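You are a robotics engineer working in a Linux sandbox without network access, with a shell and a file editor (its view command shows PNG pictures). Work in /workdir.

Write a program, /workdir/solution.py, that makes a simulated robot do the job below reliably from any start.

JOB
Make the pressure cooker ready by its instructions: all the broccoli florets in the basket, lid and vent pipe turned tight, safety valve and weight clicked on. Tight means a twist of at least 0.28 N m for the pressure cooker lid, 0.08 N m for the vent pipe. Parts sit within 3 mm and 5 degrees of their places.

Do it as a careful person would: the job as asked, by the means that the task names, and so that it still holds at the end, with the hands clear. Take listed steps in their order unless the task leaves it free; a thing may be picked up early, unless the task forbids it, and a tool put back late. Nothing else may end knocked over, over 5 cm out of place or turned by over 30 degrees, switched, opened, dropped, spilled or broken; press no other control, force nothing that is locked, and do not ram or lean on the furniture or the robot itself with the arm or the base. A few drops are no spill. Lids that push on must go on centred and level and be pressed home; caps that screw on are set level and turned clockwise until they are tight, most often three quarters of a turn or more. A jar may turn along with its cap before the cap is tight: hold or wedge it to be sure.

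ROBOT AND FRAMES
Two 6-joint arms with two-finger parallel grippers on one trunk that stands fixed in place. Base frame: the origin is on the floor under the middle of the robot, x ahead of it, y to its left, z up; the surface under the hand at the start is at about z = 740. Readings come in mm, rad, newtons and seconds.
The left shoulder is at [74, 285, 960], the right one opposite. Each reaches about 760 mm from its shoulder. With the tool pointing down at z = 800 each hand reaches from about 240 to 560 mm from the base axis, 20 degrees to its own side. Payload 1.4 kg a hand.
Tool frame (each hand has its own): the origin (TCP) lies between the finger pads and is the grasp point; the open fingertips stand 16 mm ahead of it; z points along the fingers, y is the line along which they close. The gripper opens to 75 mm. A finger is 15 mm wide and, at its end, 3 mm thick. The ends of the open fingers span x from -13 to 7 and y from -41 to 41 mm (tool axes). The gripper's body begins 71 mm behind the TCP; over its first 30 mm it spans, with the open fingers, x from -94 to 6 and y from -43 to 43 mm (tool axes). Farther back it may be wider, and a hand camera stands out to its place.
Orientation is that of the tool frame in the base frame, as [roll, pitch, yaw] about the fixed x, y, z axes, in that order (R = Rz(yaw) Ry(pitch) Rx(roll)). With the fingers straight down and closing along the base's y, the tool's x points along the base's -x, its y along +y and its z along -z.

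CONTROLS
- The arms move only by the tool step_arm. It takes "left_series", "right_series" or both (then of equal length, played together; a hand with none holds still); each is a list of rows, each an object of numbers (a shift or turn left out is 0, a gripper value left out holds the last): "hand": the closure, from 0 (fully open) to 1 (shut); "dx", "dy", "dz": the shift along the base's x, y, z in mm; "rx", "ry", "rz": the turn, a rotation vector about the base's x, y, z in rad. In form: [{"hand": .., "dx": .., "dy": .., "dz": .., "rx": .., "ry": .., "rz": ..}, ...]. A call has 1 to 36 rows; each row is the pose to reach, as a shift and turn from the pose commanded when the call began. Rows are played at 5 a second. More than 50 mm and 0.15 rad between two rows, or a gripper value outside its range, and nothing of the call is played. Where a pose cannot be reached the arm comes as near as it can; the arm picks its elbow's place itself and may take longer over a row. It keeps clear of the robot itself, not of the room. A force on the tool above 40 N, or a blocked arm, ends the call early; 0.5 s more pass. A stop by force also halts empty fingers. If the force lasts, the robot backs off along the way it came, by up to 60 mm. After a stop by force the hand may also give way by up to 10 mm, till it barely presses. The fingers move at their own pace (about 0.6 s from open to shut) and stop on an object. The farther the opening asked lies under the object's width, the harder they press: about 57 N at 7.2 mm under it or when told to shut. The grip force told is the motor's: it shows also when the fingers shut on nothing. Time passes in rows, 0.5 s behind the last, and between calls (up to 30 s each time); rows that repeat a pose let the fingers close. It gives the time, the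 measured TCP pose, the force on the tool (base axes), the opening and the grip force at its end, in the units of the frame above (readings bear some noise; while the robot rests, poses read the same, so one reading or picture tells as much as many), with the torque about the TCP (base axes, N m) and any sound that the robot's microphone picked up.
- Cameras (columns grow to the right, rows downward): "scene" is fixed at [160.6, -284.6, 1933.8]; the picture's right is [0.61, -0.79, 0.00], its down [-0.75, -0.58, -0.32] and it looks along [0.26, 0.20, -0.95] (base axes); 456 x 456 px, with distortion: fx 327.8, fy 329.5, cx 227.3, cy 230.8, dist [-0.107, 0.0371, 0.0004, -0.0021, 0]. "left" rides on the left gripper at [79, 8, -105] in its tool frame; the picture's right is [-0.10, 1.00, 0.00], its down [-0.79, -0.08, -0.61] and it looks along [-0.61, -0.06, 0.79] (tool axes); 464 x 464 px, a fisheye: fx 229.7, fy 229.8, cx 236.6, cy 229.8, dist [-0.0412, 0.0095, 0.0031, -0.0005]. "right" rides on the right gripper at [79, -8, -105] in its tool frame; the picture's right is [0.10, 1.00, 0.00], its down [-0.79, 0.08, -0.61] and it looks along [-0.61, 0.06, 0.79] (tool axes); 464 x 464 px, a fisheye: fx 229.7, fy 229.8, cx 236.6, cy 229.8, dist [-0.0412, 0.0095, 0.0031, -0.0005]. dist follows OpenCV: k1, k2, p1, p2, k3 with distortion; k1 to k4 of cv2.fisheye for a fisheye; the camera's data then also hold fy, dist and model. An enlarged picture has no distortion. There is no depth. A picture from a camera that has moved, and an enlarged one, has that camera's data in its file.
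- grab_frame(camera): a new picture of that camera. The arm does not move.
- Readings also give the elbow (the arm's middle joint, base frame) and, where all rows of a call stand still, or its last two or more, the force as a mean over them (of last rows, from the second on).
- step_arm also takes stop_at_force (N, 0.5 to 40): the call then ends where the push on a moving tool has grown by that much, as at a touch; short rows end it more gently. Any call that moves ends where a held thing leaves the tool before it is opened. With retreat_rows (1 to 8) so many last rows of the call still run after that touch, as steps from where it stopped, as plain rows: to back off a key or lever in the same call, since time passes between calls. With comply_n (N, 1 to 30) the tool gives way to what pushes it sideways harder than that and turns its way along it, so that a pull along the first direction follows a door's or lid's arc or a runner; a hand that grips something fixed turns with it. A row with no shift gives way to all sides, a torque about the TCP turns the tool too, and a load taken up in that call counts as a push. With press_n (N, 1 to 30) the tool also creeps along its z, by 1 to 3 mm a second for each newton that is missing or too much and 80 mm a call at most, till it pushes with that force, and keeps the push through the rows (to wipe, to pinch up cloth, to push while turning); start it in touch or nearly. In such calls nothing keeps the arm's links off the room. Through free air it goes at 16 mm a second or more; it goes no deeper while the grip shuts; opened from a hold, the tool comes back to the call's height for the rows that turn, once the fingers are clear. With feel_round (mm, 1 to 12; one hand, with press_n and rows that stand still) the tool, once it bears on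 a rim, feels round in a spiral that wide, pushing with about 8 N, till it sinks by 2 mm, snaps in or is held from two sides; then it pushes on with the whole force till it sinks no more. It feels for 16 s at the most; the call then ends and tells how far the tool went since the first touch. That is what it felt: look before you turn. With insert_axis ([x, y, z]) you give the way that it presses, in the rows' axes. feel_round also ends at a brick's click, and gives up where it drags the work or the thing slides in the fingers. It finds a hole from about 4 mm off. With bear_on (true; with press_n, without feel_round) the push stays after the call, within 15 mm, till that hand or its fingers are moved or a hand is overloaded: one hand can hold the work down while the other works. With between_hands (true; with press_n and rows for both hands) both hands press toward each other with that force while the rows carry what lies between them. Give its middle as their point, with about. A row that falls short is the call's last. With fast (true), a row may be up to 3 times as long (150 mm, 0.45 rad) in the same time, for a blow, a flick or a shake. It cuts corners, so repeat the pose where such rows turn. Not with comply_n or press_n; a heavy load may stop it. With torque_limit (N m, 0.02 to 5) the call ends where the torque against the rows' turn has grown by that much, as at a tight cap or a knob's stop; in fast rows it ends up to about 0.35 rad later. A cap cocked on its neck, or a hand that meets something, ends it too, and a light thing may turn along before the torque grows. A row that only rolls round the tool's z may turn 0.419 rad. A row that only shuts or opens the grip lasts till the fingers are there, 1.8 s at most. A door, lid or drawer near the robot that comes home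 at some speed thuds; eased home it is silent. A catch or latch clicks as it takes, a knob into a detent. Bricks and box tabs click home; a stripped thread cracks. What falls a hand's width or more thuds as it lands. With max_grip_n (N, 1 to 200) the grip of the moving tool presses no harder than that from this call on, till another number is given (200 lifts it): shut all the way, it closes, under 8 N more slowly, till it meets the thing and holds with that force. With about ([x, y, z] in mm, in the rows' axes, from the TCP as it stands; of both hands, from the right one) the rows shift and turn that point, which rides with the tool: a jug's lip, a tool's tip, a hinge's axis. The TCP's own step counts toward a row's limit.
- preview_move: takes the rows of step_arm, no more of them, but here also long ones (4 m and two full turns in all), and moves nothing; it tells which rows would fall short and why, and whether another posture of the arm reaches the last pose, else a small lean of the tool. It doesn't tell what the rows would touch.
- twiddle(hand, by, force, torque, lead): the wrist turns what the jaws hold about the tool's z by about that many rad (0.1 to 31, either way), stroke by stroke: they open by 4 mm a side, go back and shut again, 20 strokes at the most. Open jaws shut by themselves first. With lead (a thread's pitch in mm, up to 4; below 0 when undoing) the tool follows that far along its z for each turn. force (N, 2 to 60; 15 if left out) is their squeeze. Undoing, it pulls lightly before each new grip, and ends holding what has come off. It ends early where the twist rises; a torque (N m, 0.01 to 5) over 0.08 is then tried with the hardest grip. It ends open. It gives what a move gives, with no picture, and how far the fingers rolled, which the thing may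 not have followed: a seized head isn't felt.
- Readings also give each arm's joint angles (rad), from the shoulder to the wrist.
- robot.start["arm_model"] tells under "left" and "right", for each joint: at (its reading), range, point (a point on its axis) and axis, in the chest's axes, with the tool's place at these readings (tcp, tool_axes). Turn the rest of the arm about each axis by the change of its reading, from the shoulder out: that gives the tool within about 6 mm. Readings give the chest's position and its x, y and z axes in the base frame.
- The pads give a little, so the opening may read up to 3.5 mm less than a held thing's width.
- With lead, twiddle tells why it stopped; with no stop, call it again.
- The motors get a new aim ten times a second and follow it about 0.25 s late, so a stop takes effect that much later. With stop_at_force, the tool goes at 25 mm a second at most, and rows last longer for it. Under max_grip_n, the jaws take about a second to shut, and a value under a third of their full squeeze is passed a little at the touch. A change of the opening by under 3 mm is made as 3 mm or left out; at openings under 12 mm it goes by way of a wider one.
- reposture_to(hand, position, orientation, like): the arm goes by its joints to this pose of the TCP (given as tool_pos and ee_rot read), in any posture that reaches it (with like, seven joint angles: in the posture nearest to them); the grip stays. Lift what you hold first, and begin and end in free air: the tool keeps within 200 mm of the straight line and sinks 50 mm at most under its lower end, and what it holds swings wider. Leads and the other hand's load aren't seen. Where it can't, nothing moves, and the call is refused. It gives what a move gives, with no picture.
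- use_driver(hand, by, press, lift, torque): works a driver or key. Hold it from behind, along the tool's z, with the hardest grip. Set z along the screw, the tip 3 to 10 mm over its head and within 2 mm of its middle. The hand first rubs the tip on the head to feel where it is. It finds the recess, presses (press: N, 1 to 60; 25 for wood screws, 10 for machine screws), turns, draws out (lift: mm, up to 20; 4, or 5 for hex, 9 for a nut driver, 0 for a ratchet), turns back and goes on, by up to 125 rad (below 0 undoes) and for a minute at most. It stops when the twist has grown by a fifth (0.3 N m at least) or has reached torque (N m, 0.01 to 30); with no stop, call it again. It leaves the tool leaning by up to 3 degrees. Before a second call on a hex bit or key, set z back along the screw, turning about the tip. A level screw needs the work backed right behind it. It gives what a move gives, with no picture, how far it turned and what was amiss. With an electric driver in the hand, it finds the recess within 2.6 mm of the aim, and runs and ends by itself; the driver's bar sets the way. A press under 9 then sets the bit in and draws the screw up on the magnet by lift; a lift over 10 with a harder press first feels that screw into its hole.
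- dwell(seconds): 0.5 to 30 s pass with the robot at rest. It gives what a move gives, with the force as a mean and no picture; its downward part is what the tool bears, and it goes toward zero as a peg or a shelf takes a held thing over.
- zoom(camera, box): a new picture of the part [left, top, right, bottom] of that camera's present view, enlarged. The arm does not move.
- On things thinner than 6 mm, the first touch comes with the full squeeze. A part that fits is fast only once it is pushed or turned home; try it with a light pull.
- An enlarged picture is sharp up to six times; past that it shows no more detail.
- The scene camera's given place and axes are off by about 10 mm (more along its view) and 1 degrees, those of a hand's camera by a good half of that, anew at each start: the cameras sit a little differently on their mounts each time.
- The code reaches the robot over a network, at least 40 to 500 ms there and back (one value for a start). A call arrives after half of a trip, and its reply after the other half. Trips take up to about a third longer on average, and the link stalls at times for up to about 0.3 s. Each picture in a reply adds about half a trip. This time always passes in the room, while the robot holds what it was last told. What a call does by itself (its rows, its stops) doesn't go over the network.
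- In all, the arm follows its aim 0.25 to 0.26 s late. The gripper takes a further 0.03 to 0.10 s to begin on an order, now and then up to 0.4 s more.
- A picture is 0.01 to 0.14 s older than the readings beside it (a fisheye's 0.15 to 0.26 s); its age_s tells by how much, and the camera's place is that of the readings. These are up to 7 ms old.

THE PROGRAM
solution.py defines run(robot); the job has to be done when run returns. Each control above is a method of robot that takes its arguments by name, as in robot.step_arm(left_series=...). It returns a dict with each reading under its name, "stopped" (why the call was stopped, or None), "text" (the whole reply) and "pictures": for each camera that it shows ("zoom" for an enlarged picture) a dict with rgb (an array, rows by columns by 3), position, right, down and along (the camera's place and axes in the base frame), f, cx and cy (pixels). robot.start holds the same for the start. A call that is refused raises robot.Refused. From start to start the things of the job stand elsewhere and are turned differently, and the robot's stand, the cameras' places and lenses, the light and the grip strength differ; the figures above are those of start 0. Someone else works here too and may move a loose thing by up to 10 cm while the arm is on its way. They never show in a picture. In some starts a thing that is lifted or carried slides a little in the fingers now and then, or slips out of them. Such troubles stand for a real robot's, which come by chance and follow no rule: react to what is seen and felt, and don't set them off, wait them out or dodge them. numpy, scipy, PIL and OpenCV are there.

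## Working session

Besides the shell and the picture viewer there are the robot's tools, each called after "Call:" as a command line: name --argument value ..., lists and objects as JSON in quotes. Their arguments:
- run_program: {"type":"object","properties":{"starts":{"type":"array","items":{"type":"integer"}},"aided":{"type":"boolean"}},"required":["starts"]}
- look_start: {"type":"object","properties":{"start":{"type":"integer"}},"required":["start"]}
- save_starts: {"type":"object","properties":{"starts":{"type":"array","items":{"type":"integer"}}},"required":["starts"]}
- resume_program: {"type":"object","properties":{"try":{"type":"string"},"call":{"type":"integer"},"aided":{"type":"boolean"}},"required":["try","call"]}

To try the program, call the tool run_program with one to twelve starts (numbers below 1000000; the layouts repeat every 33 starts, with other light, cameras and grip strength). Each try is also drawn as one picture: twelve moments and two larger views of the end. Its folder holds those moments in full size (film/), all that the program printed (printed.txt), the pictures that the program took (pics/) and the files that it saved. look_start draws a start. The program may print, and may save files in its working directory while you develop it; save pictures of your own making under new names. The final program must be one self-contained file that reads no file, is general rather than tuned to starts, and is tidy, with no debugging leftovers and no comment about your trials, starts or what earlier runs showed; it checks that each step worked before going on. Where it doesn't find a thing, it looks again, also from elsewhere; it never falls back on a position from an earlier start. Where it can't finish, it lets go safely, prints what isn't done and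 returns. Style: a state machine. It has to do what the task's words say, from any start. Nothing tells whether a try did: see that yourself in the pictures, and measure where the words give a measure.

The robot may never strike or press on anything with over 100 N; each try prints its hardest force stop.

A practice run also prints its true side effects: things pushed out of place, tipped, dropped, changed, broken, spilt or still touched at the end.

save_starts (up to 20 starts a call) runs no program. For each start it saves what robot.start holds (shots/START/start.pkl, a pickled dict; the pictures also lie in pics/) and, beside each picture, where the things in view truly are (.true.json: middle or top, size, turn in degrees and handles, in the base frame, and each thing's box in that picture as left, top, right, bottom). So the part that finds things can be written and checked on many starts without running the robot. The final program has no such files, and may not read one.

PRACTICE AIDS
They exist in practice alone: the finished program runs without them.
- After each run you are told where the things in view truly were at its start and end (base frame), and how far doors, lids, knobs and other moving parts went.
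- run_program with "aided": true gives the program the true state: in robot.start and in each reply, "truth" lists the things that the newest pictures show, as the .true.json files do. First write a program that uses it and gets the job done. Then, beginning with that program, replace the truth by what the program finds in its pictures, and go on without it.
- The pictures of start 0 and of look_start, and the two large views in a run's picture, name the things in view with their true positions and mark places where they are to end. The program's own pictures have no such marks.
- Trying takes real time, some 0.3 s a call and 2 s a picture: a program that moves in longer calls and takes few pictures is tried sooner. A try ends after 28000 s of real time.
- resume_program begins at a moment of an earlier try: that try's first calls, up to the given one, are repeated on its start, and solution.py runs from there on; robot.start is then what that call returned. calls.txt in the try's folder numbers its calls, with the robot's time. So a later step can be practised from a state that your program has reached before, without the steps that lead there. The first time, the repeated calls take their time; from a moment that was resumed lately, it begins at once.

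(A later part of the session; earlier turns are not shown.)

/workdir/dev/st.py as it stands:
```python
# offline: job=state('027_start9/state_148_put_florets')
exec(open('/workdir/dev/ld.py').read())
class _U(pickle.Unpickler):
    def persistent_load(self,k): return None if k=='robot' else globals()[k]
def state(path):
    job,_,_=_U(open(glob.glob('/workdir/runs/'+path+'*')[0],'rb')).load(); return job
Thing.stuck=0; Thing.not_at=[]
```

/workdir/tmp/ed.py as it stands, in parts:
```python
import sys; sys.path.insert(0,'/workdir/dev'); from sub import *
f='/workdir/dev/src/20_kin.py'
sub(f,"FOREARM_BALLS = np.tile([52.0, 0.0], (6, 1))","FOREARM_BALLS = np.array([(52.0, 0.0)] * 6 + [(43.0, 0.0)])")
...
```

```bash
cd /workdir; sed -i "s#^f='/workdir/dev/src/20_kin.py'#f='20_kin'#" tmp/ed.py; python3 tmp/ed.py; sed -n 60,75p dev/src/20_kin.py; cat dev/src/70_bench.py
```

```text
                (root + out * ahead + up * UP, across),
                (cross, np.cos(pitch) * ahead + np.sin(pitch) * UP), (cross, tool[:3, 2])]

    def forearm(self, tools):
        """The middles of the balls that fill the forearm, from the wrist to the elbow, and the wrist's outer motor."""
        azimuth, radius, height, pitch, _, _ = self.posture(tools)[..., None]
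        out, up, shoulder, _ = self.fold(radius, height, pitch)
        shares = np.linspace(0, 1, len(FOREARM_BALLS) - 1)
        out = SHOULDER_OUT + out + shares * (UPPER_ARM * np.sin(shoulder) - out)
        up = up + shares * (UPPER_ARM * np.cos(shoulder) - up)
        out = np.concatenate([out, radius + MOTOR_OUT * np.cos(pitch)], -1)
        up = np.concatenate([up, height + MOTOR_OUT * np.sin(pitch)], -1)
        return self.foot + np.stack([out * np.cos(azimuth), out * np.sin(azimuth), up], -1)

    def slack(self, tools, wrist_error=0.0, roll_error=0.0):
        """How far the poses are inside the arm's limits, in mm (a hundredth of a rad counts as one)."""


# ---------------------------------------------------------------- finding, taking and setting down

# Azimuth (degrees), radius, height, pitch and roll (degrees) of the postures from which the table is searched.
LOOKOUTS = {"left": [(-35, 300, 250, 8, 0), (-20, 330, 220, 3, 60), (-12, 320, 240, 28, 0), (22, 310, 240, 20, 0),
                     (18, 330, 220, 3, -65)],
            "right": [(40, 300, 250, 8, 0), (15, 330, 220, 3, -60), (18, 320, 240, 28, 0), (-4, 300, 240, 12, 0),
                      (5, 330, 220, 3, 60)]}


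class Bench:
    """The two arms and what they know of the table."""

    def __init__(self, robot):
        readings = dict(robot.start)
        self.left, self.right = self.arms = [Arm(robot, side, readings) for side in ("left", "right")]
        self.calibration, self.chart, self.wanted = Calibration(self.arms), None, None
        self.pot, self.lid, self.basket, self.trivet, self.ring = self.big = [Pot(), Lid(), Basket(), Trivet(), Ring()]
        self.pipe, self.valve, self.weight, self.florets = Pipe(), Valve(), Weight(), [Floret() for _ in range(3)]
        self.things = self.big + [self.pipe, self.valve, self.weight] + self.florets
        self.ring.level = TABLE + 15

    def room(self, *without):
        if self.chart is None:
            return Room(None, [[(520, 50, SOLID, 400, TABLE + 120)]])
        held = [arm.held for arm in self.arms]
        return Room(self.chart, [thing.obstacles() for thing in self.things
                                 if thing.frame is not None and thing not in without and thing not in held])

    def park(self, arm):
        """Draw the arm up and swing it out to its own side, as far as the wall allows."""
        azimuths = [45] if arm is self.left else [-5] if self.chart is None else [-45, -35, -25, -15, -5]
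        tools = np.array([arm.reach.tool([rad(azimuth), 250, 220, 0.1, 0, 0]) for azimuth in azimuths])
        tool = tools[np.argmax(np.minimum(arm.clearance(self.room(), tools, hand_shape(FULL_OPENING)), 50))]
        if gap(arm.tool, tool)[0] > 30:
            arm.travel(tool, self.room())

    def use(self, arm):
        self.park(self.right if arm is self.left else self.left)

    def look_about(self, arm, swing=0.0):
        """Go from lookout to lookout and give a picture at each."""
        self.use(arm)
        for azimuth, radius, height, pitch, roll in LOOKOUTS[arm.side]:
            posture = [rad(azimuth + swing), radius, height, rad(pitch), 0, rad(roll)]
            arm.travel(arm.reach.tool(posture), self.room(), FULL_OPENING)
            yield arm.view()

    def survey(self, swing):
        """Calibrate both hands, chart the table and find the things on it."""
        views = []
        for arm in self.arms:
            own, fingers = zip(*[(view, arm.finger_view()) for view in self.look_about(arm, swing)])
            if not arm.calibrate_camera(fingers):
                raise Trouble("the %s camera does not make out its fingers" % arm.side)
            for view in own:
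                view.aim()
            arm.table_tint = table_tint(own)
            views += own
        self.calibration = Calibration(self.arms)
        for thing in self.big:
            sightings = round_sightings(thing, views, thing.level)
            if not sightings:
                raise Trouble("the %s is not to be seen" % thing.name)
            for _, _, view, found in sightings:
                self.calibration.add(view, found.frame, thing, thing.level)
        self.calibration.solve(4)
        for view in views:
            view.aim()
        for thing in self.big:
            thing.frame = thing.find_turn(views, pose([*self.calibration.marks[thing.mark], thing.level]))
            thing.fitted = True
        self.chart = Chart(views, self.big[:4], self.ring.place)
        for thing in self.things[len(self.big):]:
            self.pick_out(thing, views)

    def pick_out(self, thing, views):
        """Find roughly where a thing stands on the table. True if these pictures show it."""
        if thing.small:
            covers = [self.pot, self.lid, self.basket] + [self.ring] * (thing is self.weight)
            claimed = [other.place for other in self.things
                       if other is not thing and other.name == thing.name and other.frame is not None]
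            places = [place for place in small_sightings(thing, views, covers, self.chart)
                      if all(flat_distance(place, other) > 30 for other in claimed)]
            places.sort(key=lambda place: sum(flat_distance(place, other) < 30 for other in thing.not_at))
            levels = [self.chart.level(place) for place in places]
            if not places and self.lid.frame is not None:
                levels = [self.lid.place[2] + 25]
                places = [place for view in views for place, _ in blobs(view, thing, levels[0] + thing.pivot)
                          if 28 < flat_distance(place, self.lid.place) < 85 and norm(place - view.eye) < 350]
            if not places:
                return False
            thing.level = levels[0]
            frame = pose([*places[0][:2], thing.level])
        else:
            others = [other for other in self.big[1:] if other.name != thing.name and other.frame is not None
                      and flat_distance(other.place, self.pot.place) > self.pot.radius]
            on_pot = [TABLE + self.pot.top] * (thing in (self.ring, self.lid))
            for level in [thing.level] + [one for one in [TABLE] + on_pot if abs(one - thing.level) > 25]:
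                sightings = [one for one in round_sightings(thing, views, level, others)
                             if level < TABLE + 50 or flat_distance(one[0], self.pot.place) < 110]
                if sightings:
                    break
            else:
                return False
            thing.level = level
            _, _, view, found = max(sightings, key=lambda one: one[1])
            frame = thing.find_turn([view], found.frame)
        thing.frame, thing.mark, thing.fitted = frame, object(), not thing.small
        return True

    def search(self, arm, thing):
        """Look for a thing that is not where it was: from here, from higher up, then from all the lookouts."""
        if self.pick_out(thing, [arm.view()]):
            return
        arm.travel(arm.drawn_in(raised(arm.tool, max(TABLE + 230 - arm.tool[2, 3], 0))), self.room(), FULL_OPENING)
        if self.pick_out(thing, [arm.view()]):
            return
        for swing in (0, 8):
            for other in sorted(self.arms, key=lambda one: one is not arm):
                if self.pick_out(thing, list(self.look_about(other, swing))):
                    return
        raise Trouble("the %s is nowhere to be seen" % thing.name)

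    def sight(self, arm, thing, spread):
        """Measure a thing at rest that is thought to be within that spread of its frame. True if it is there."""
        view = arm.close_view(thing.middle, thing.top / 2 + 12 + 1.5 * spread) if thing.small else arm.view()
        frame = thing.measure(view, spread)
        if frame is None:
            return False
        if flat_distance(frame[:3, 3], thing.place) > 20:
            thing.mark = object()
        if thing.bands and tilt_of(frame) < rad(4) and abs(frame[2, 3] - thing.level) < 10:
            local = inverse(view.camera) @ frame
            self.calibration.add(view, frame, thing, thing.level)
            self.calibration.solve(1)
            view.aim()
            frame = view.camera @ local
        thing.frame, thing.fitted = frame, True
        return True

    def inspect(self, thing):
        """Get a close look at a thing of which only the place is known."""
        for _ in range(4):
            if thing.frame is None:
                self.search(self.left, thing)
            if thing.fitted:
                return
            tools = pose(thing.middle) @ np.array([grip(np.zeros(3), depth, lean, yaw) for depth in (80, 125)
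                                                   for lean in (0, 20, 40) for yaw in range(0, 360, 20)])
            blind = np.concatenate([np.minimum(blindness(some, self.room(thing), depth), 25) + depth / 30
                                    for some, depth in zip(np.split(tools, 2), (80, 125))])
            costs = np.array([effort(arm, tools, self.room(), FULL_OPENING) + blind for arm in self.arms])
            side, index = np.unravel_index(costs.argmin(), costs.shape)
            if costs.min() == np.inf:
                raise Trouble("the %s is out of reach" % thing.name)
            arm = self.arms[side]
            self.use(arm)
            arm.travel(tools[index], self.room(), FULL_OPENING)
            if not self.sight(arm, thing, 22):
                arm.failures.append(tools[index])
                thing.not_at.append(thing.place)
                self.search(arm, thing)
        if not thing.fitted:
            raise Trouble("the %s cannot be made out" % thing.name)

    def grasp(self, arm, thing, tool):
        """Steer the fingers to that pose on the thing and shut them. False if it turned out to be elsewhere."""
        def leeways(tool):
            clearance = arm.clearance(self.room(thing), raised(tool, thing.sunk)[None], hand_shape(thing.opening))
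            return np.minimum([arm.slack_as_read([tool])[0], clearance[0]], 3)

        self.use(arm)
        planned = leeways(tool)
        arm.travel(arm.drawn_in(backed(tool, HOVER)), self.room(), thing.opening)
        for look, spread in enumerate((15, 6, 6, 6)):
            before = thing.frame
            if not self.sight(arm, thing, spread):
                arm.failures.append(tool)
                arm.line(arm.drawn_in(raised(arm.tool, 50)))
                self.search(arm, thing)
                return False
            moved = thing.motion_since(before) @ tool
            length, angle = gap(moved, tool)
            if length > 18 or angle > rad(15) or np.any(leeways(moved) < planned - 5):
                arm.failures += [tool] * int(length < 10)
                arm.line(arm.drawn_in(raised(arm.tool, NEAR)))
                return False
            tool, back = moved, NEAR * (look == 0 or look < 3 and length > 7)
            lift = thing.small * max(thing.bottom + 2.2 - apply(tool, fingertips(thing.opening))[:, 2].min(), 0)
            arm.settle(backed(raised(tool, lift), back), thing.speed)
            if not back:
                break
        there = gap(arm.tool, raised(tool, lift))[0] < 7
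        if there:
            arm.shut(thing.squeeze)
            thing.mark = object()
        if not there or not thing.width[0] < arm.opening < thing.width[1]:
            arm.failures.append(tool)
            self.let_go(arm, thing.opening)
            raise Trouble("the fingers missed the " + thing.name)
        arm.held, arm.hold, arm.origin = thing, inverse(raised(tool, lift)) @ thing.frame, None
        return True

    def take(self, arm, thing, tool):
        if not self.grasp(arm, thing, tool):
            return False
        arm.origin = (thing.frame, thing.level)
        arm.steer(arm.drawn_in(raised(arm.tool, 30)), 50.0)
        self.check_hold(arm)
        return True

    def check_hold(self, arm, view=None):
        """See that the thing is still in the hand, and how it sits there."""
        thing = arm.held
        thing.frame = arm.tool @ arm.hold
        if arm.opening < thing.width[0]:
            raise Trouble("the %s slipped out of the fingers" % thing.name)
        if thing.edges:
            view = view or (arm.close_view(thing.middle, thing.top / 2 + 16) if thing.small else arm.view())
            pinch, across = apply(arm.tool, 8 * UP), arm.tool[:3, 1]
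            fits = [fit(view, thing.edges, turned(thing.frame, turn(share * thing.swinging * across), pinch),
                        leeway_in_hand(arm.tool, 3, thing.swinging), 6, thing.pivot)
                    for share in (0, -1.3, 1.3, -3.3, 3.3)]
            found = max(fits, key=lambda one: one.score - 0.2 * gap(one.frame, thing.frame)[1])
            if found.score > thing.least_score:
                thing.frame, arm.hold = found.frame, inverse(arm.tool) @ found.frame

    def easiest(self, arm, frames):
        """Of the frames that the held thing might get, the one that suits the arm best."""
        cost = effort(arm, frames @ inverse(arm.hold), self.room(), arm.held.release)
        return frames[np.argmin(np.where(cost < np.inf, cost, 1000 - arm.slack(frames @ inverse(arm.hold))))]

    def let_go(self, arm, opening, rise=45.0):
        if arm.held:
            arm.held.frame, arm.held = arm.tool @ arm.hold, None
        arm.set_opening(opening, max_grip_n=200)
        arm.line(arm.drawn_in(raised(arm.tool, rise)), 60.0)

    def set_down(self, arm, frame, level):
        thing = arm.held
        landing = self.easiest(arm, arm.landings(frame))
        arm.travel(arm.drawn_in(raised(landing, 25) @ inverse(arm.hold)), self.room())
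        self.check_hold(arm)
        arm.settle(raised(landing, 10) @ inverse(arm.hold), 50.0)
        arm.steer(raised(landing, -1) @ inverse(arm.hold), 20.0)
        self.let_go(arm, thing.release)
        thing.frame, thing.level = pose(frame[:3, 3], levelled(landing, frame[:3, 2])[:3, :3]), level

    def put_aside(self, arm):
        """Set down what the hand holds, on a free spot near by, or else where it was taken."""
        thing, room = arm.held, self.room()
        thing.frame = arm.tool @ arm.hold
        choices = [(effort(arm, arm.landings(frame) @ inverse(arm.hold), room, thing.release).min() + against
                    + flat_distance(spot[:3, 3], thing.place) / 50, frame, spot[2, 3])
                   for spot, against in free_spots(thing, room, [arm.reach.foot]) for frame in thing.rests(spot)]
        self.set_down(arm, *min([(np.inf, *arm.origin)] + choices, key=lambda choice: choice[0])[1:])

    def free_hand(self, arm):
        """After trouble: set down what is still held, or note where it was lost, and back off."""
        thing = arm.held
        if thing is not None and arm.origin:
            arm.shut(thing.squeeze)
            if arm.opening > thing.width[0]:
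                arm.line(arm.drawn_in(raised(arm.tool, 25)), 40.0)
                return self.put_aside(arm)
            frame, arm.held = arm.tool @ arm.hold, None
            thing.level = self.chart.level(frame[:3, 3])
            thing.frame, thing.fitted = shifted(levelled(frame), (thing.level - frame[2, 3]) * UP), False
        if arm.held or arm.clearance(self.room(), arm.tool[None], arm.shape())[0] < 20:
            self.let_go(arm, min(arm.opening + 12, FULL_OPENING))

    def leave_below(self, arm):
        """The last way to get rid of a load: lower it until it touches, and let go."""
        if arm.held:
            arm.held.frame = arm.tool @ arm.hold
            arm.line(raised(arm.tool, TABLE - arm.held.bottom), 25.0, stop_at_force=10)
            self.let_go(arm, arm.held.release)

    def look_at_far_lid(self):
        """See from nearer by where the lid lies and how it is turned."""
        arm, lid = self.left, self.lid
        self.use(arm)
        for _ in range(3):
            lookout = arm.reach.tool([arm.reach.bearing(lid.place), 440, 200, rad(12), 0, 0])
            arm.travel(lookout, self.room(), FULL_OPENING)
            view = arm.close_view(lid.middle, 135)
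            frame = lid.measure(view, 20)
            if frame is not None:
                lid.frame = raised(lid.find_turn([view], frame), lid.level - frame[2, 3])
                print("   far lid", lid.place, np.degrees(heading(lid.frame[:, 0])))
                return
            self.search(arm, lid)
        raise Trouble("the lid cannot be made out")

    def pull_lid_nearer(self):
        arm = self.left
        self.look_at_far_lid()
        pulls = []
        for lid in (FarLid(), FarthestLid()):
            lid.frame = self.lid.frame
            pulls.append((*plan_pull(lid, arm, self.room(self.lid)), lid))
        cost, tool, shift, lid = min(pulls, key=lambda pull: pull[0])
        if cost == np.inf:
            raise Trouble("the lid is out of reach")
        try:
            if self.grasp(arm, lid, tool):
                arm.line(shifted(arm.tool, shift), 16.0)
                lid.frame, arm.held = arm.tool @ arm.hold, None
                arm.set_opening(lid.release, max_grip_n=200)
                arm.steer(backed(arm.tool, NEAR), 40.0)
                arm.steer(arm.drawn_in(raised(arm.tool, 70)), 60.0)
                if not self.sight(arm, lid, 20):
                    self.search(arm, lid)
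        finally:
            self.lid.frame, self.lid.mark = lid.frame, object()

    def fetch(self, thing, goal=None, keep_off=None):
        """Get a thing into the left hand with a grip that suits the goal, or else just off the ground to keep off."""
        self.wanted = thing
        for _ in range(10):
            self.inspect(thing)
            thing.frame = raised(thing.frame, thing.sunk)
            move = plan_move(thing, self.arms, self.room(thing), goal, keep_off)
            if move is None and thing is self.lid:
                self.pull_lid_nearer()
            elif move is None:
                raise Trouble("there is no way to take the " + thing.name)
            elif self.take(move.arm, thing, move.tool):
                if move.spot:
                    self.set_down(move.arm, *move.spot)
                if not move.spot or keep_off is not None:
                    return
        raise Trouble("the %s could not be got hold of" % thing.name)
```

```bash
cd /workdir; cat dev/src/80_job.py; cat tmp/dry_stress.txt
```

```text
# ---------------------------------------------------------------- the job's states

TRIVET_SEAT, BASKET_SEAT, RING_SEAT, LID_SEAT = 5.0, 30.0, 110.0, 108.0
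PIPE_SEAT, VALVE_SEAT, WEIGHT_SEAT = STUD - 9.5 * UP, SOCKET - 7 * UP, STUD + 6 * UP
STEPS = {"put_trivet": "trivet in the pot",
         "put_basket": "basket on the trivet",
         "put_florets": "florets in the basket",
         "put_ring": "sealing ring on the pot",
         "put_lid": "lid on the pot",
         "tighten_lid": "lid turned tight",
         "put_pipe": "vent pipe turned tight",
         "put_valve": "safety valve clicked on",
         "put_weight": "weight clicked on"}
SECOND_LOOKS = rad([0, 70, 70])
MISHAPS, MOST_TROUBLES = (Trouble, ArithmeticError, IndexError, ValueError, cv2.error), 8


class Job(Bench):
    """Each state does a step, checks it and names the state that comes next."""

    def __init__(self, robot):
        super().__init__(robot)
        self.troubles, self.undone = collections.Counter(), list(STEPS)
        self.way, self.pot_placed, self.aboard, self.greens = None, False, {}, np.zeros((0, 2))

    def next_step(self, done=None):
        self.undone = [step for step in self.undone if step != done]
        return self.undone[0] if self.undone else "finish"

    def look_around(self):
        self.survey((0, 8, -8)[sum(self.troubles.values()) % 3])
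        return "draw_lid"

    def draw_lid(self):
        """Pull a far lid within reach while the pot is not yet under the arm."""
        arm, lid = self.left, self.lid
        for _ in range(6):
            farther = shifted(lid.frame, 15 * toward(arm.reach.bearing(lid.place)))
            if arm.reach.distance(lid.place) < 640 or taking_effort(arm, lid, farther, self.room(lid)) < np.inf:
                return "clear_way"
            self.pull_lid_nearer()
        raise Trouble("the lid does not come within reach")

    def loose(self):
        return [thing for thing in self.things[1:] if thing.frame is not None and not self.over_pot(thing)]

    def overshadowed(self, thing, cooker, keep_off):
        """Whether the cooker would so hinder taking a thing that it had better be set aside."""
        room = self.room(thing, self.pot, *self.aboard)
        free, beside = (min(taking_effort(arm, thing, thing.frame, one) for arm in self.arms)
                        for one in (room, Room(self.chart, [room.posts, cooker])))
        if beside > free + 1: print("   shadow", thing.name, free, beside)
        move = beside > free + 6 and plan_move(thing, self.arms, self.room(thing), None, keep_off)
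        return bool(move) and move.cost < beside + STOPOVER

    def clear_way(self):
        """Set aside what stands in the pot's way, or could not be taken once the pot is in its place."""
        self.way, in_the_way = plan_way(self.pot, self.left.reach.foot, self.chart, self.loose())
        pot, lid = Pot(), Lid()
        pot.frame = pose([*self.way[-1], TABLE], turn(self.left.reach.bearing(self.way[-1]) * UP))
        lid.frame = raised(pot.frame, LID_SEAT)
        cooker = np.vstack([pot.obstacles(), lid.obstacles()]) + [0, 0, 0, 14, 0]
        keep_off = np.vstack([[[*point, SOLID, 100, 0] for point in self.way], [*self.way[-1], SOLID, 145, 0], cooker])
        print("   way", self.way[-1], self.left.reach.distance(self.way[-1]), [one.name for one in in_the_way])
        for thing in in_the_way + [other for other in self.loose() if other not in in_the_way]:
            if thing in in_the_way or thing.stuck < 2 and self.overshadowed(thing, cooker, keep_off):
                thing.stuck += 1
                self.fetch(thing, keep_off=keep_off)
                thing.stuck = 0
        return "slide_pot"

    def slide_pot(self):
        """Slide the pot along its way, by its brim or else by the knob of its tight lid."""
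        arm, pot = self.left, self.pot
        handle = self.lid if self.lid in self.aboard else pot
        grips, drawbacks, _ = (np.array(part) for part in zip(*handle.grips()))
        grips = (spun(np.eye(4), ALL_ROUND)[:, None] @ grips).reshape(-1, 4, 4)
        for attempt in range(7):
            self.pot_placed = flat_distance(pot.place, self.way[-1]) < 14 + 4 * attempt
            if self.pot_placed:
                return self.next_step()
            way = self.way[min(np.argmin(np.linalg.norm(self.way - pot.place[:2], axis=1)) + 1, len(self.way) - 1):]
            swing = 0.0 if self.aboard else wrap(2 * (arm.reach.bearing(way[-1]) - heading(pot.frame[:, 0]))) / 2
            frames = np.array([handle.frame] + [
                shifted(turned(handle.frame, turn(share * swing * UP)), [*(point - pot.place[:2]), 0])
                for point, share in zip(way, np.linspace(0, 1, len(way) + 1)[1:])])
            tools = frames[:, None] @ grips
            costs = effort(arm, tools, self.room(pot, *self.aboard), handle.opening)
            costs[0] = effort(arm, tools[0], self.room(pot, handle), handle.opening)
            reached = np.sum(np.cumsum(costs, 0) < np.inf, 0)
            pulling = np.mean(np.sum(unit(np.diff(frames[:, :2, 3], axis=0))[:, None]
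                                     * unit(tools[1:, :, :2, 3] - frames[1:, None, :2, 3]), 2), 0)
            total = (costs[0] + np.mean(np.where(costs < np.inf, costs, 25), 0) + np.tile(drawbacks, len(ALL_ROUND))
                     - 4 * pulling * (handle is pot) + np.where(reached > 1, 0, np.inf))
            best = total.argmin()
            if total[best] == np.inf:
                raise Trouble("the pot is out of reach")
            if self.grasp(arm, handle, tools[0, best]):
                self.drag_pot(frames[:reached[best]] @ inverse(frames[0]) @ arm.tool)
        raise Trouble("the pot does not come to its place")

    def drag_pot(self, tools):
        """Pull the pot along, make up for its lag, ease the strain and see where it has got to."""
        arm, pot = self.left, self.pot
        hold = inverse(arm.tool) @ pot.frame
        arm.follow(list(tools), 60.0)
        lag = (tools[-1] - arm.tool)[:3, 3] * [1, 1, 0]
        for share in (1, -0.7):
            arm.steer(shifted(arm.tool, share * lag), 40.0)
        frame = arm.tool @ hold
        self.let_go(arm, arm.held.release, 60)
        self.move_pot(frame)
        if self.lid in self.aboard:
            self.look_at_lid()
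        else:
            self.move_pot(pot.find_turn([self.look_into_pot(15)], pot.frame))

    def stow(self, thing):
        """Note that a thing rides with the pot from now on."""
        self.aboard[thing] = inverse(self.pot.frame) @ thing.frame

    def move_pot(self, frame):
        self.pot.frame = frame
        for thing, local in self.aboard.items():
            thing.frame = frame @ local

    def over_pot(self, thing):
        """Whether a thing is in or on the pot. What lies on the table may be under its brim."""
        return thing.frame is not None and (flat_distance(thing.place, self.pot.place)
                                            < (self.lid.radius if thing.place[2] > TABLE + 50 else 78))

    def handiest(self, tools, room, opening, turn_by=0.0):
        """Of those poses, one that suits the left arm and is turned by about that angle from its present one."""
        angles = np.array([gap(tool, self.left.tool)[1] for tool in tools])
        return tools[np.argmin(effort(self.left, tools, room, opening) + 3 * np.abs(angles - turn_by))]

    def look_down(self, place, turn_by=0.0):
        """A picture from straight over that place."""
        arm, room = self.left, self.room()
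        tool = self.handiest(spun(pose(place), ALL_ROUND) @ grip([60, 0, 0], 85, 0), room, FULL_OPENING, turn_by)
        self.use(arm)
        arm.travel(arm.drawn_in(tool), room, FULL_OPENING)
        return arm.view()

    def look_into_pot(self, spread=8, turn_by=0.0):
        """A picture from over the pot's middle, with the pot measured in it."""
        for _ in range(3):
            view = self.look_down(self.pot.middle, turn_by)
            frame = self.pot.measure(view, spread)
            if frame is not None:
                self.move_pot(frame)
                return view
            spread = 15
            self.search(self.left, self.pot)
            self.move_pot(self.pot.frame)
        raise Trouble("the pot cannot be made out")

    def find_in_pot(self, thing, height, spread):
        """Measure a round thing that should lie at that height in the pot, if need be from several sides."""
        for turn_by in SECOND_LOOKS:
            view = self.look_into_pot(turn_by=turn_by)
            thing.frame = shifted(thing.frame, (self.pot.place[2] + height - thing.place[2]) * UP)
            frame = thing.measure(view, 15 if turn_by else spread, seated=True)
            if frame is not None:
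                thing.frame = frame
                return inverse(self.pot.frame) @ frame
        thing.frame = None
        raise Trouble("the %s is not in the pot" % thing.name)

    def sight_pot(self, mark):
        """Measure the pot past the thing in the left hand, by its own rim or by a thing that lies on it."""
        view = self.left.view()
        self.check_hold(self.left, view)
        frame = mark.measure(view.past(self.left.held), 5, seated=True)
        if frame is None:
            raise Trouble("the pot is not where it was")
        self.move_pot(frame if mark is self.pot else shifted(self.pot.frame, (frame[:3, 3] - mark.place) * [1, 1, 0]))

    def bring_to_pot(self, thing, seats, drop):
        """Set a thing on one of those seats in the pot's frame, letting go that high over it."""
        arm, pot = self.left, self.pot
        self.fetch(thing, pot.frame @ raised(seats, max(drop, 0)))
        seat = raised(inverse(pot.frame) @ self.easiest(arm, pot.frame @ raised(seats, drop)), -drop)
        depth = max(pot.top - seat[2, 3], 10)
        arm.travel(arm.drawn_in(pot.frame @ raised(seat, depth + 14) @ inverse(arm.hold)), self.room())
        for _ in range(3):
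            self.sight_pot(pot)
            goal = pot.frame @ raised(seat, depth + 8)
            miss = flat_distance(apply(inverse(goal), thing.place), (0, 0))
            arm.settle(goal @ inverse(arm.hold), 40.0)
            if miss < 1.2:
                break
        if depth > 20:
            arm.settle(pot.frame @ raised(seat, depth / 2) @ inverse(arm.hold), 40.0)
        return self.leave_in_pot(thing, pot.frame @ raised(seat, drop) @ inverse(arm.hold))

    def leave_in_pot(self, thing, tool):
        arm = self.left
        arm.line(tool, 25.0, stop_at_force=14)
        if arm.opening < thing.width[0] or gap(arm.tool, tool)[0] > 8:
            raise Trouble("the %s did not get to its seat" % thing.name)
        tool = arm.tool
        self.let_go(arm, thing.release, self.under_brim(tool))
        return tool

    def under_brim(self, tool):
        """How far the tool has to rise to be clear of the pot."""
        return max(self.pot.place[2] + self.pot.top + 35 - tool[2, 3], 30)

    def nudge(self, thing, tool, shift, drop):
        """Take a seated thing again, where it was let go if that is known, and shift it a little."""
        arm = self.left
        if tool is None:
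            tools = (thing.stances(raised(thing.frame, max(drop, 0)))[:, None]
                     @ np.array([one for one, _, unfitness in thing.grips() if not unfitness])).reshape(-1, 4, 4)
            tool = tools[effort(arm, tools, self.room(thing), thing.release).argmin()]
        arm.travel(arm.drawn_in(raised(tool, self.under_brim(tool))), self.room(thing), thing.release)
        arm.settle(raised(tool, 1 if drop < 0 else -0.5), 50.0)
        arm.shut(thing.squeeze)
        arm.held, arm.hold, arm.origin = thing, inverse(arm.tool) @ thing.frame, None
        tool = shifted(arm.tool, shift)
        arm.steer(raised(arm.tool, 4), 20.0)
        arm.settle(raised(tool, 4), 20.0, 0.4)
        return self.leave_in_pot(thing, raised(tool, -1 if drop < 0 else 0.5))

    def put_in_pot(self, thing, height, drop, play):
        """Seat a round thing in the pot, and shift it until it is seen to be in the middle, within that play."""
        seats = spun(pose(height * UP), ALL_ROUND)
        tool = None if self.over_pot(thing) else self.bring_to_pot(thing, seats, drop)
        for _ in range(5):
            local = self.find_in_pot(thing, height, 15 if tool is None else 5)
            print("   seated", thing.name, local[:3, 3], np.degrees(tilt_of(local)))
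            if norm(local[:2, 3]) < play and tilt_of(local) < rad(3) and abs(local[2, 3] - height) < 6:
                return self.stow(thing)
            if norm(local[:2, 3]) > 7:
                tool = self.bring_to_pot(thing, seats, drop)
            else:
                tool = self.nudge(thing, tool, -self.pot.frame[:3, :2] @ local[:2, 3], drop)
        raise Trouble("the %s does not sit in the middle of the pot" % thing.name)

    def put_trivet(self):
        self.put_in_pot(self.trivet, TRIVET_SEAT, -1.0, 1.9)
        return self.next_step("put_trivet")

    def put_basket(self):
        self.put_in_pot(self.basket, BASKET_SEAT, -1.0, 1.6)
        return self.next_step("put_basket")

    def greens_in_basket(self):
        """The points of a 2 mm grid in the pot's frame at which the basket shows broccoli."""
        view = self.look_into_pot()
        grid = np.mgrid[-70:71:2, -70:71:2, BASKET_SEAT + 24:BASKET_SEAT + 25].T.reshape(-1, 3)
        grid = grid[np.hypot(grid[:, 0], grid[:, 1]) < 64]
        tint = tints(view.sample(view.sharp, view.project(apply(self.pot.frame, grid)))) - self.left.table_tint
        return grid[Floret.coloured(tint), :2]

    def put_florets(self):
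        floret = next((one for one in self.florets if one not in self.aboard), None)
        if floret is None:
            self.put_in_pot(self.basket, BASKET_SEAT, -1.0, 1.9)
            return self.next_step("put_florets")
        if not self.over_pot(floret):
            slots = spun(np.eye(4), rad(np.arange(0, 360, 6))) @ pose([-28, 0, BASKET_SEAT + 3])
            crowding = np.array([np.sum(np.linalg.norm(self.greens - slot[:2, 3], axis=1) < 27) for slot in slots])
            self.bring_to_pot(floret, slots[crowding < crowding.min() + 10], 23.0)
            floret.frame = raised(floret.frame, -23)
        before, self.greens = self.greens, self.greens_in_basket()
        print("   greens", len(self.greens) * 4)
        if 4 * (len(self.greens) - len(before)) < Floret.area[0]:
            floret.frame, floret.fitted = None, False
            raise Trouble("the floret is not in the basket")
        self.stow(floret)
        return "put_florets"

    def put_ring(self):
        self.aboard.pop(self.ring, None)
        self.put_in_pot(self.ring, RING_SEAT, 2.5, 2.4)
        return self.next_step("put_ring")

    def put_lid(self):
        if not self.over_pot(self.lid):
            self.lower_lid()
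        before = self.pot.frame
        self.lid.level = before[2, 3] + LID_SEAT
        self.lid.frame = shifted(self.lid.frame, (self.lid.level - self.lid.place[2]) * UP)
        self.look_at_lid()
        local = inverse(before) @ self.lid.frame
        if norm(local[:2, 3]) < 6 and local[2, 3] < LID_SEAT + 4.5 and tilt_of(local) < rad(2.5):
            return self.next_step("put_lid")
        self.move_pot(before)
        self.fetch(self.lid, keep_off=self.pot.obstacles())
        raise Trouble("the lid lay askew")

    def lower_lid(self):
        arm, pot, lid = self.left, self.pot, self.lid
        seats = spun(pose(LID_SEAT * UP), ALL_ROUND)
        self.fetch(lid, pot.frame @ seats)
        seat = inverse(pot.frame) @ self.easiest(arm, pot.frame @ seats)
        tool = pot.frame @ raised(seat, 35) @ inverse(arm.hold)
        aside = np.array([shifted(tool, side * tool[:3, 1]) for side in (-120, 120)])
        arm.travel(aside[np.argmin(effort(arm, aside, self.room(), lid.release))], self.room())
        self.sight_pot(self.ring)
        arm.travel(pot.frame @ raised(seat, 30) @ inverse(arm.hold), self.room())
        self.check_hold(arm)
        arm.settle(pot.frame @ raised(seat, 16) @ inverse(arm.hold), 30.0, 0.6)
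        arm.line(pot.frame @ raised(seat, -2) @ inverse(arm.hold), 12.0, stop_at_force=14)
        height = apply(inverse(pot.frame), (arm.tool @ arm.hold)[:3, 3])[2]
        print("   lid down at", height, arm.force, arm.stopped)
        if arm.opening < lid.width[0] or height > LID_SEAT + 14:
            raise Trouble("the lid does not go down over the rim")
        self.let_go(arm, lid.release)

    def look_at_lid(self):
        """Measure the lid on the pot from above."""
        lid, pot = self.lid, self.pot
        for _ in range(3):
            view = self.look_down(lid.middle + 20 * UP)
            frame = lid.measure(view, 12)
            if frame is not None:
                frame = lid.find_turn([view], frame)
                expected = pot.frame @ self.aboard[lid] if lid in self.aboard else frame
                swing = heading(frame[:, 0]) - heading(expected[:, 0])
                self.move_pot(shifted(turned(pot.frame, turn(swing * UP)), (frame[:3, 3] - pot.place) * [1, 1, 0]))
                lid.frame = frame
                print("   lid", lid.place - self.pot.place, np.degrees(tilt_of(lid.frame)), np.degrees(heading(lid.frame[:, 0])))
                return
            self.search(self.left, lid)
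        raise Trouble("the lid cannot be made out")

    def wound_back(self, thing, opening):
        """The upright grip on a thing that leaves the wrist most room to turn it clockwise, and that room."""
        arm = self.left
        tools = spun(levelled(thing.frame), rad(np.arange(0, 360, 5))) @ thing.grip(0)
        free = effort(arm, tools, self.room(thing), opening) < np.inf
        room = np.array([np.argmin(np.r_[np.roll(free, -index - 1)[::-1], False]) for index in range(len(free))])
        if room.max() < 6:
            raise Trouble("there is no room to turn the " + thing.name)
        return tools[room.argmax()], rad(5) * (room.max() - 1)

    def tighten(self, thing, torque, press, step, least_turn, most_turn):
        """Turn a thing clockwise, stroke by stroke, until it twice resists with that torque. True if it does.

        Resistance before the least turn counts only once it has been met with three separate grips.
        """
        arm, last, jams = self.left, thing.wound + most_turn, 0
        for _ in range(30):
            tool, room = self.wound_back(thing, thing.opening)
            if not self.grasp(arm, thing, tool):
                raise Trouble("the %s is not where it was" % thing.name)
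            frame = thing.frame
            made = arm.twist(thing.place, room - rad(15), step, press_n=press, torque_limit=torque)
            print("   twisted", np.degrees(made), np.degrees(room), np.degrees(thing.wound + made))
            if "torque" in str(arm.stopped):
                firmer = 1.0 if thing.wound + made > least_turn else 1.3
                made += arm.twist(thing.place, rad(15), rad(1.5), press_n=press, torque_limit=firmer * torque)
                print("   again", np.degrees(made))
            jams = jams + 1 if "torque" in str(arm.stopped) else 0
            self.let_go(arm, thing.release, 30)
            thing.frame, thing.wound = spun(frame, [-made])[0], thing.wound + made
            if jams >= (1 if thing.wound > least_turn else 3):
                return True
            if thing.wound > last:
                break
        return False

    def tighten_lid(self):
        if not any(self.tighten(self.lid, torque, 28, rad(4), rad(70), rad(240)) for torque in (0.45, 0.36)):
            self.lid.wound = 0.0
            raise Trouble("the lid does not get tight")
        self.look_at_lid()
        self.stow(self.lid)
        return self.next_step("tighten_lid")

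    def sight_lid(self, *covers):
        frame = self.lid.measure(self.left.view().past(*covers), 8)
        if frame is None:
            raise Trouble("the lid is not where it was")
        self.lid.frame = frame

    def line_up(self, thing, mark, edges, mouth):
        """Hold a fitting over the mouth of its seat, by pictures that show both it and a mark on the lid.

        Mark and mouth are frames on the lid. Gives the fitting's frame at the mouth.
        """
        arm, lid = self.left, self.lid
        height = 1.6 * (thing.radius + 4)
        arm.travel(lid.frame @ raised(mouth, height) @ inverse(arm.hold), self.room())
        thing.frame = arm.tool @ arm.hold
        self.sight_lid(thing)
        for attempt in range(6):
            view = arm.close_view(apply(lid.frame @ mouth, 0.8 * height * UP), 22 + thing.radius)
            self.check_hold(arm, view)
            found = fit(view.past(thing), edges, lid.frame @ mark, leeway(2.5, 0.4, 0.004, 0.15), 3)
            if found.score > 0.27 and found.seen > 0.3:
                swing = heading(apply(inverse(lid.frame), found.place)) - heading(mark[:3, 3])
                lid.frame = spun(lid.frame, [swing])[0]
                lid.frame = shifted(lid.frame, found.place - (lid.frame @ mark)[:3, 3])
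            miss = inverse(lid.frame @ mouth) @ thing.frame
            print("   miss", miss[:3, 3], np.degrees(miss[:2, 2]), round(found.score, 2))
            if norm(miss[:2, 3]) < 0.7 + 0.15 * attempt and tilt_of(miss) < rad(1.5):
                break
            arm.steer(lid.frame @ raised(mouth, height) @ inverse(arm.hold), 20.0)
        return lid.frame @ mouth

    def put_on_lid(self, thing, mark, edges, mouth):
        """Fetch a fitting and slide it onto its seat, of which the mouth is a point on the lid."""
        arm, lid, depth = self.left, self.lid, thing.depth
        mouths = spun(pose(mouth), ALL_ROUND)
        self.fetch(thing, lid.frame @ raised(mouths, -depth))
        clicks = arm.clicks
        mouth = raised(inverse(lid.frame) @ self.easiest(arm, lid.frame @ raised(mouths, -depth)), depth)
        for attempt in range(4):
            goal = self.line_up(thing, mark, edges, mouth)
            arm.settle(raised(goal, 3) @ inverse(arm.hold), 20.0, 0.6, 2)
            arm.lower(raised(goal, -depth) @ inverse(arm.hold))
            if attempt > 1:
                arm.play([arm.tool] * 3, press_n=8, feel_round=3)
            thing.frame = arm.tool @ arm.hold
            self.sight_lid(thing)
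            self.check_hold(arm)
            local = apply(inverse(lid.frame @ mouth), thing.place)
            say(arm, "on lid %s" % local)
            if local[2] < -thing.least_depth and norm(local[:2]) < 3:
                thing.clicked = arm.clicks > clicks
                return self.let_go(arm, thing.release, 30)
            arm.line(raised(arm.tool, 15), 20.0)
        raise Trouble("the %s does not go onto its seat" % thing.name)

    def sits_on_lid(self, thing, seat, above):
        """Whether a look from close by shows the fitting upright on that point of the lid, or up to so much above."""
        arm, lid = self.left, self.lid
        self.aboard.pop(thing, None)
        if not self.over_pot(thing):
            return False
        axes = levelled(thing.frame)[:3, :3]
        for turn_by in SECOND_LOOKS:
            thing.frame = pose(apply(lid.frame, seat), axes)
            tool = self.handiest(spun(thing.frame, ALL_ROUND) @ thing.grip(0), self.room(thing), thing.opening, turn_by)
            arm.travel(raised(tool, 36), self.room(), thing.opening)
            self.sight_lid()
            thing.frame = pose(apply(lid.frame, seat + above / 2 * UP), axes)
            view = arm.close_view(thing.middle, 30)
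            model, freedom = thing.seated_edges or thing.edges, leeway(1.5, 1 + above / 2, 0.02, 0.2)
            found = max((fit(view, model, frame, freedom, 4, thing.pivot) for frame in spun(thing.frame, thing.twists)),
                        key=lambda one: one.score)
            local = apply(inverse(lid.frame), found.place) - seat
            print("   sits", thing.name, local, np.degrees(tilt_of(found.frame)), round(found.score, 2))
            if found.score > thing.least_score and norm(local[:2]) < 3 and -3.5 < local[2] < above + 2.5:
                thing.frame, thing.level, thing.fitted = found.frame, apply(lid.frame, seat)[2] + above / 2, True
                self.stow(thing)
                return True
        if not thing.clicked and thing.wound < np.pi:
            thing.frame, thing.fitted = None, False
        return False

    def mount(self, thing, seat, above, mark, edges, mouth):
        """See to it that a fitting stands on its seat, or up to so much above it."""
        if not self.sits_on_lid(thing, seat, above) and not thing.clicked and thing.wound < np.pi:
            thing.wound = 0.0
            self.put_on_lid(thing, mark, edges, mouth)
            if not self.sits_on_lid(thing, seat, above):
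                raise Trouble("the %s does not stand on its seat" % thing.name)

    def put_pipe(self):
        self.mount(self.pipe, PIPE_SEAT, 5, pose(STUD), stud_edges, STUD)
        if not self.tighten(self.pipe, 0.12, 5, rad(8), rad(950), rad(2000)):
            raise Trouble("the vent pipe does not get tight")
        self.look_at_lid()
        if not self.sits_on_lid(self.pipe, PIPE_SEAT, 0):
            raise Trouble("the vent pipe is not screwed down")
        return self.next_step("put_pipe")

    def click_on(self, thing, seat):
        """Press a fitting home with the shut fingertips, and listen for its click."""
        arm = self.left
        tools = spun(levelled(thing.frame), ALL_ROUND) @ grip([1, 0, thing.top], FINGERTIP, 0)
        tool, clicks = self.handiest(tools, self.room(thing), 0.0), arm.clicks
        arm.travel(raised(tool, 14), self.room(), 0.0)
        arm.settle(raised(tool, 4), 20.0, 0.7)
        arm.line(tool, 10.0)
        for force in (20, 30, 30):
            arm.play([arm.tool] * 12, press_n=force)
            say(arm, "pressed")
            thing.clicked |= arm.clicks > clicks
            if thing.clicked:
                break
        arm.line(raised(tool, 15), 20.0)
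        if not self.sits_on_lid(thing, seat, 0) or not thing.clicked:
            raise Trouble("the %s has not clicked on" % thing.name)

    def put_valve(self):
        self.mount(self.valve, VALVE_SEAT, 3, pose(SOCKET), socket_edges, SOCKET)
        self.click_on(self.valve, VALVE_SEAT)
        return self.next_step("put_valve")

    def put_weight(self):
        pipe = pose(PIPE_SEAT, levelled(inverse(self.lid.frame) @ self.pipe.frame)[:3, :3])
        self.mount(self.weight, WEIGHT_SEAT, 4, pipe, pipe_edges, PIPE_SEAT + self.pipe.top * UP)
        self.click_on(self.weight, WEIGHT_SEAT)
        return self.next_step("put_weight")

    def recover(self):
        """Free the hands, see where the pot is now, and take up the work again from the last part that lies loose."""
        for arm in self.arms:
            self.free_hand(arm)
        if self.chart is None:
            return "look_around"
        if self.next_step() == "tighten_lid" and not self.lid.wound:
            self.undone.insert(0, "put_lid")
        if "put_lid" not in self.undone:
            self.look_at_lid()
        elif not self.over_pot(self.lid):
            if not self.pot_placed:
                return "clear_way" if self.way is not None or self.troubles["put_trivet"] > 3 else "draw_lid"
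            self.look_into_pot()
            if self.next_step() == "put_lid":
                self.undone.insert(0, "put_ring")
            if not self.over_pot(self.ring) and flat_distance(self.pot.place, self.way[-1]) > 25:
                return "clear_way"
        crowded = (self.wanted in self.loose() and self.wanted.small and self.wanted.fitted
                   and flat_distance(self.wanted.place, self.pot.place) < CROWDED)
        return "clear_way" if crowded else self.next_step()

    def finish(self):
        """Bring the hands clear and tell how far the job has got."""
        for arm in self.arms:
            for step in (self.free_hand, self.leave_below, self.park):
                with contextlib.suppress(*MISHAPS):
                    step(arm)
        print("Not done: " + ", ".join(STEPS[step] for step in self.undone) if self.undone else "Done.")
        return None


def carry_out(job, state):
    while state is not None:
        try:
            state = getattr(job, state)()
        except MISHAPS as trouble:
            print("Trouble: %s." % trouble)
            job.troubles[job.next_step()] += 1
            state = "recover" if job.troubles[job.next_step()] < MOST_TROUBLES else "finish"


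def run(robot):
    carry_out(Job(robot), "look_around")
```

```bash
cd /workdir; for i in $(seq 56); do if pgrep -f dry.py >/dev/null; then sleep 10; else break; fi; done; cat tmp/dry_stress.txt; ls tmp/dry/*_[234].txt | wc -l
```

```text
56
```

```bash
cd /workdir; for i in $(seq 56); do if pgrep -f dev/dry.py >/dev/null; then sleep 10; else break; fi; done; cat tmp/dry_stress.txt; ls tmp/dry/*_[234].txt | wc -l
```

```text
4 2 Done. {'the left arm finds no clear way.': 1}
12 2 unseen {}
12 3 Not done: sealing ring o {'there is no way to take the ring.': 3}
15 4 Not done: sealing ring o {'there is no way to take the ring.': 3}
16 4 Not done: florets in the {}
17 4 Not done: sealing ring o {}
19 2 Not done: florets in the {}
60 of 66 mean moves 198.9848484848485 layouts [1, 2, 3, 4, 5, 9, 10, 11, 12, 13, 14, 15, 16, 17, 18, 19, 20, 21, 22, 25, 28, 30]
65
```

```bash
cd /workdir; for f in 12_3 15_4; do echo == $f; grep -n "ring\|way\|Trouble" tmp/dry/$f.txt | tail -22 | cut -c1-150; done; for f in 16_4 17_4 19_2; do echo == $f;  grep -c SLIP tmp/dry/$f.txt; tail -4 tmp/dry/$f.txt | cut -c1-120; done
```

```text
== 12_3
1:   way [412. 270.] 353.36725937754903 ['trivet', 'safety valve']
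4:Trouble: the left arm was stopped: slip.
5:   way [412. 270.] 353.36725937754903 ['trivet', 'safety valve']
25:   plan ring [ 488.94 -301.23  755.  ] right 18.7 lean 0 [463. -21. 740.]
26:SLIP ring [ 496.02 -302.76  740.  ]
27:Trouble: the right arm was stopped: slip.
28:   plan ring [ 496.02 -302.76  740.  ] None
29:Trouble: there is no way to take the ring.
30:   plan ring [ 496.02 -302.76  740.  ] None
31:Trouble: there is no way to take the ring.
32:   plan ring [ 496.02 -302.76  740.  ] None
33:Trouble: there is no way to take the ring.
34:Not done: sealing ring on the pot, lid on the pot, lid turned tight, vent pipe turned tight, safety valve clicked on, weight clicked on
== 15_4
3:   way [424. 396.] 376.42105414017425 ['trivet', 'safety valve']
20:   plan ring [ 660.94 -193.53  755.  ] right 28.2 lean 0 [445. -57. 740.]
21:SLIP ring [ 663.76 -195.62  740.  ]
22:Trouble: the right arm was stopped: slip.
23:   plan ring [ 663.76 -195.62  740.  ] None
24:Trouble: there is no way to take the ring.
25:   plan ring [ 663.76 -195.62  740.  ] None
26:Trouble: there is no way to take the ring.
27:   plan ring [ 663.76 -195.62  740.  ] None
28:Trouble: there is no way to take the ring.
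29:Not done: sealing ring on the pot, lid on the pot, lid turned tight, vent pipe turned tight, safety valve clicked on, weight clicked on
== 16_4
4
   plan floret [393.5   93.45 740.  ] left 5.3 lean 0 None
SLIP floret [389.84 102.89 740.  ]
Trouble: the left arm was stopped: slip.
Not done: florets in the basket, sealing ring on the pot, lid on the pot, lid turned tight, vent pipe turned tight, safe
== 17_4
5
   plan ring [481.74 185.2  740.  ] left 6.7 lean 0 None
SLIP ring [509.46 211.82 740.  ]
Trouble: the left arm was stopped: slip.
Not done: sealing ring on the pot, lid on the pot, lid turned tight, vent pipe turned tight, safety valve clicked on, we
== 19_2
4
   plan floret [461.02 331.77 740.  ] left 6.6 lean 12 None
SLIP floret [451.21 345.78 740.  ]
Trouble: the left arm was stopped: slip.
Not done: florets in the basket, sealing ring on the pot, lid on the pot, lid turned tight, vent pipe turned tight, safe
```

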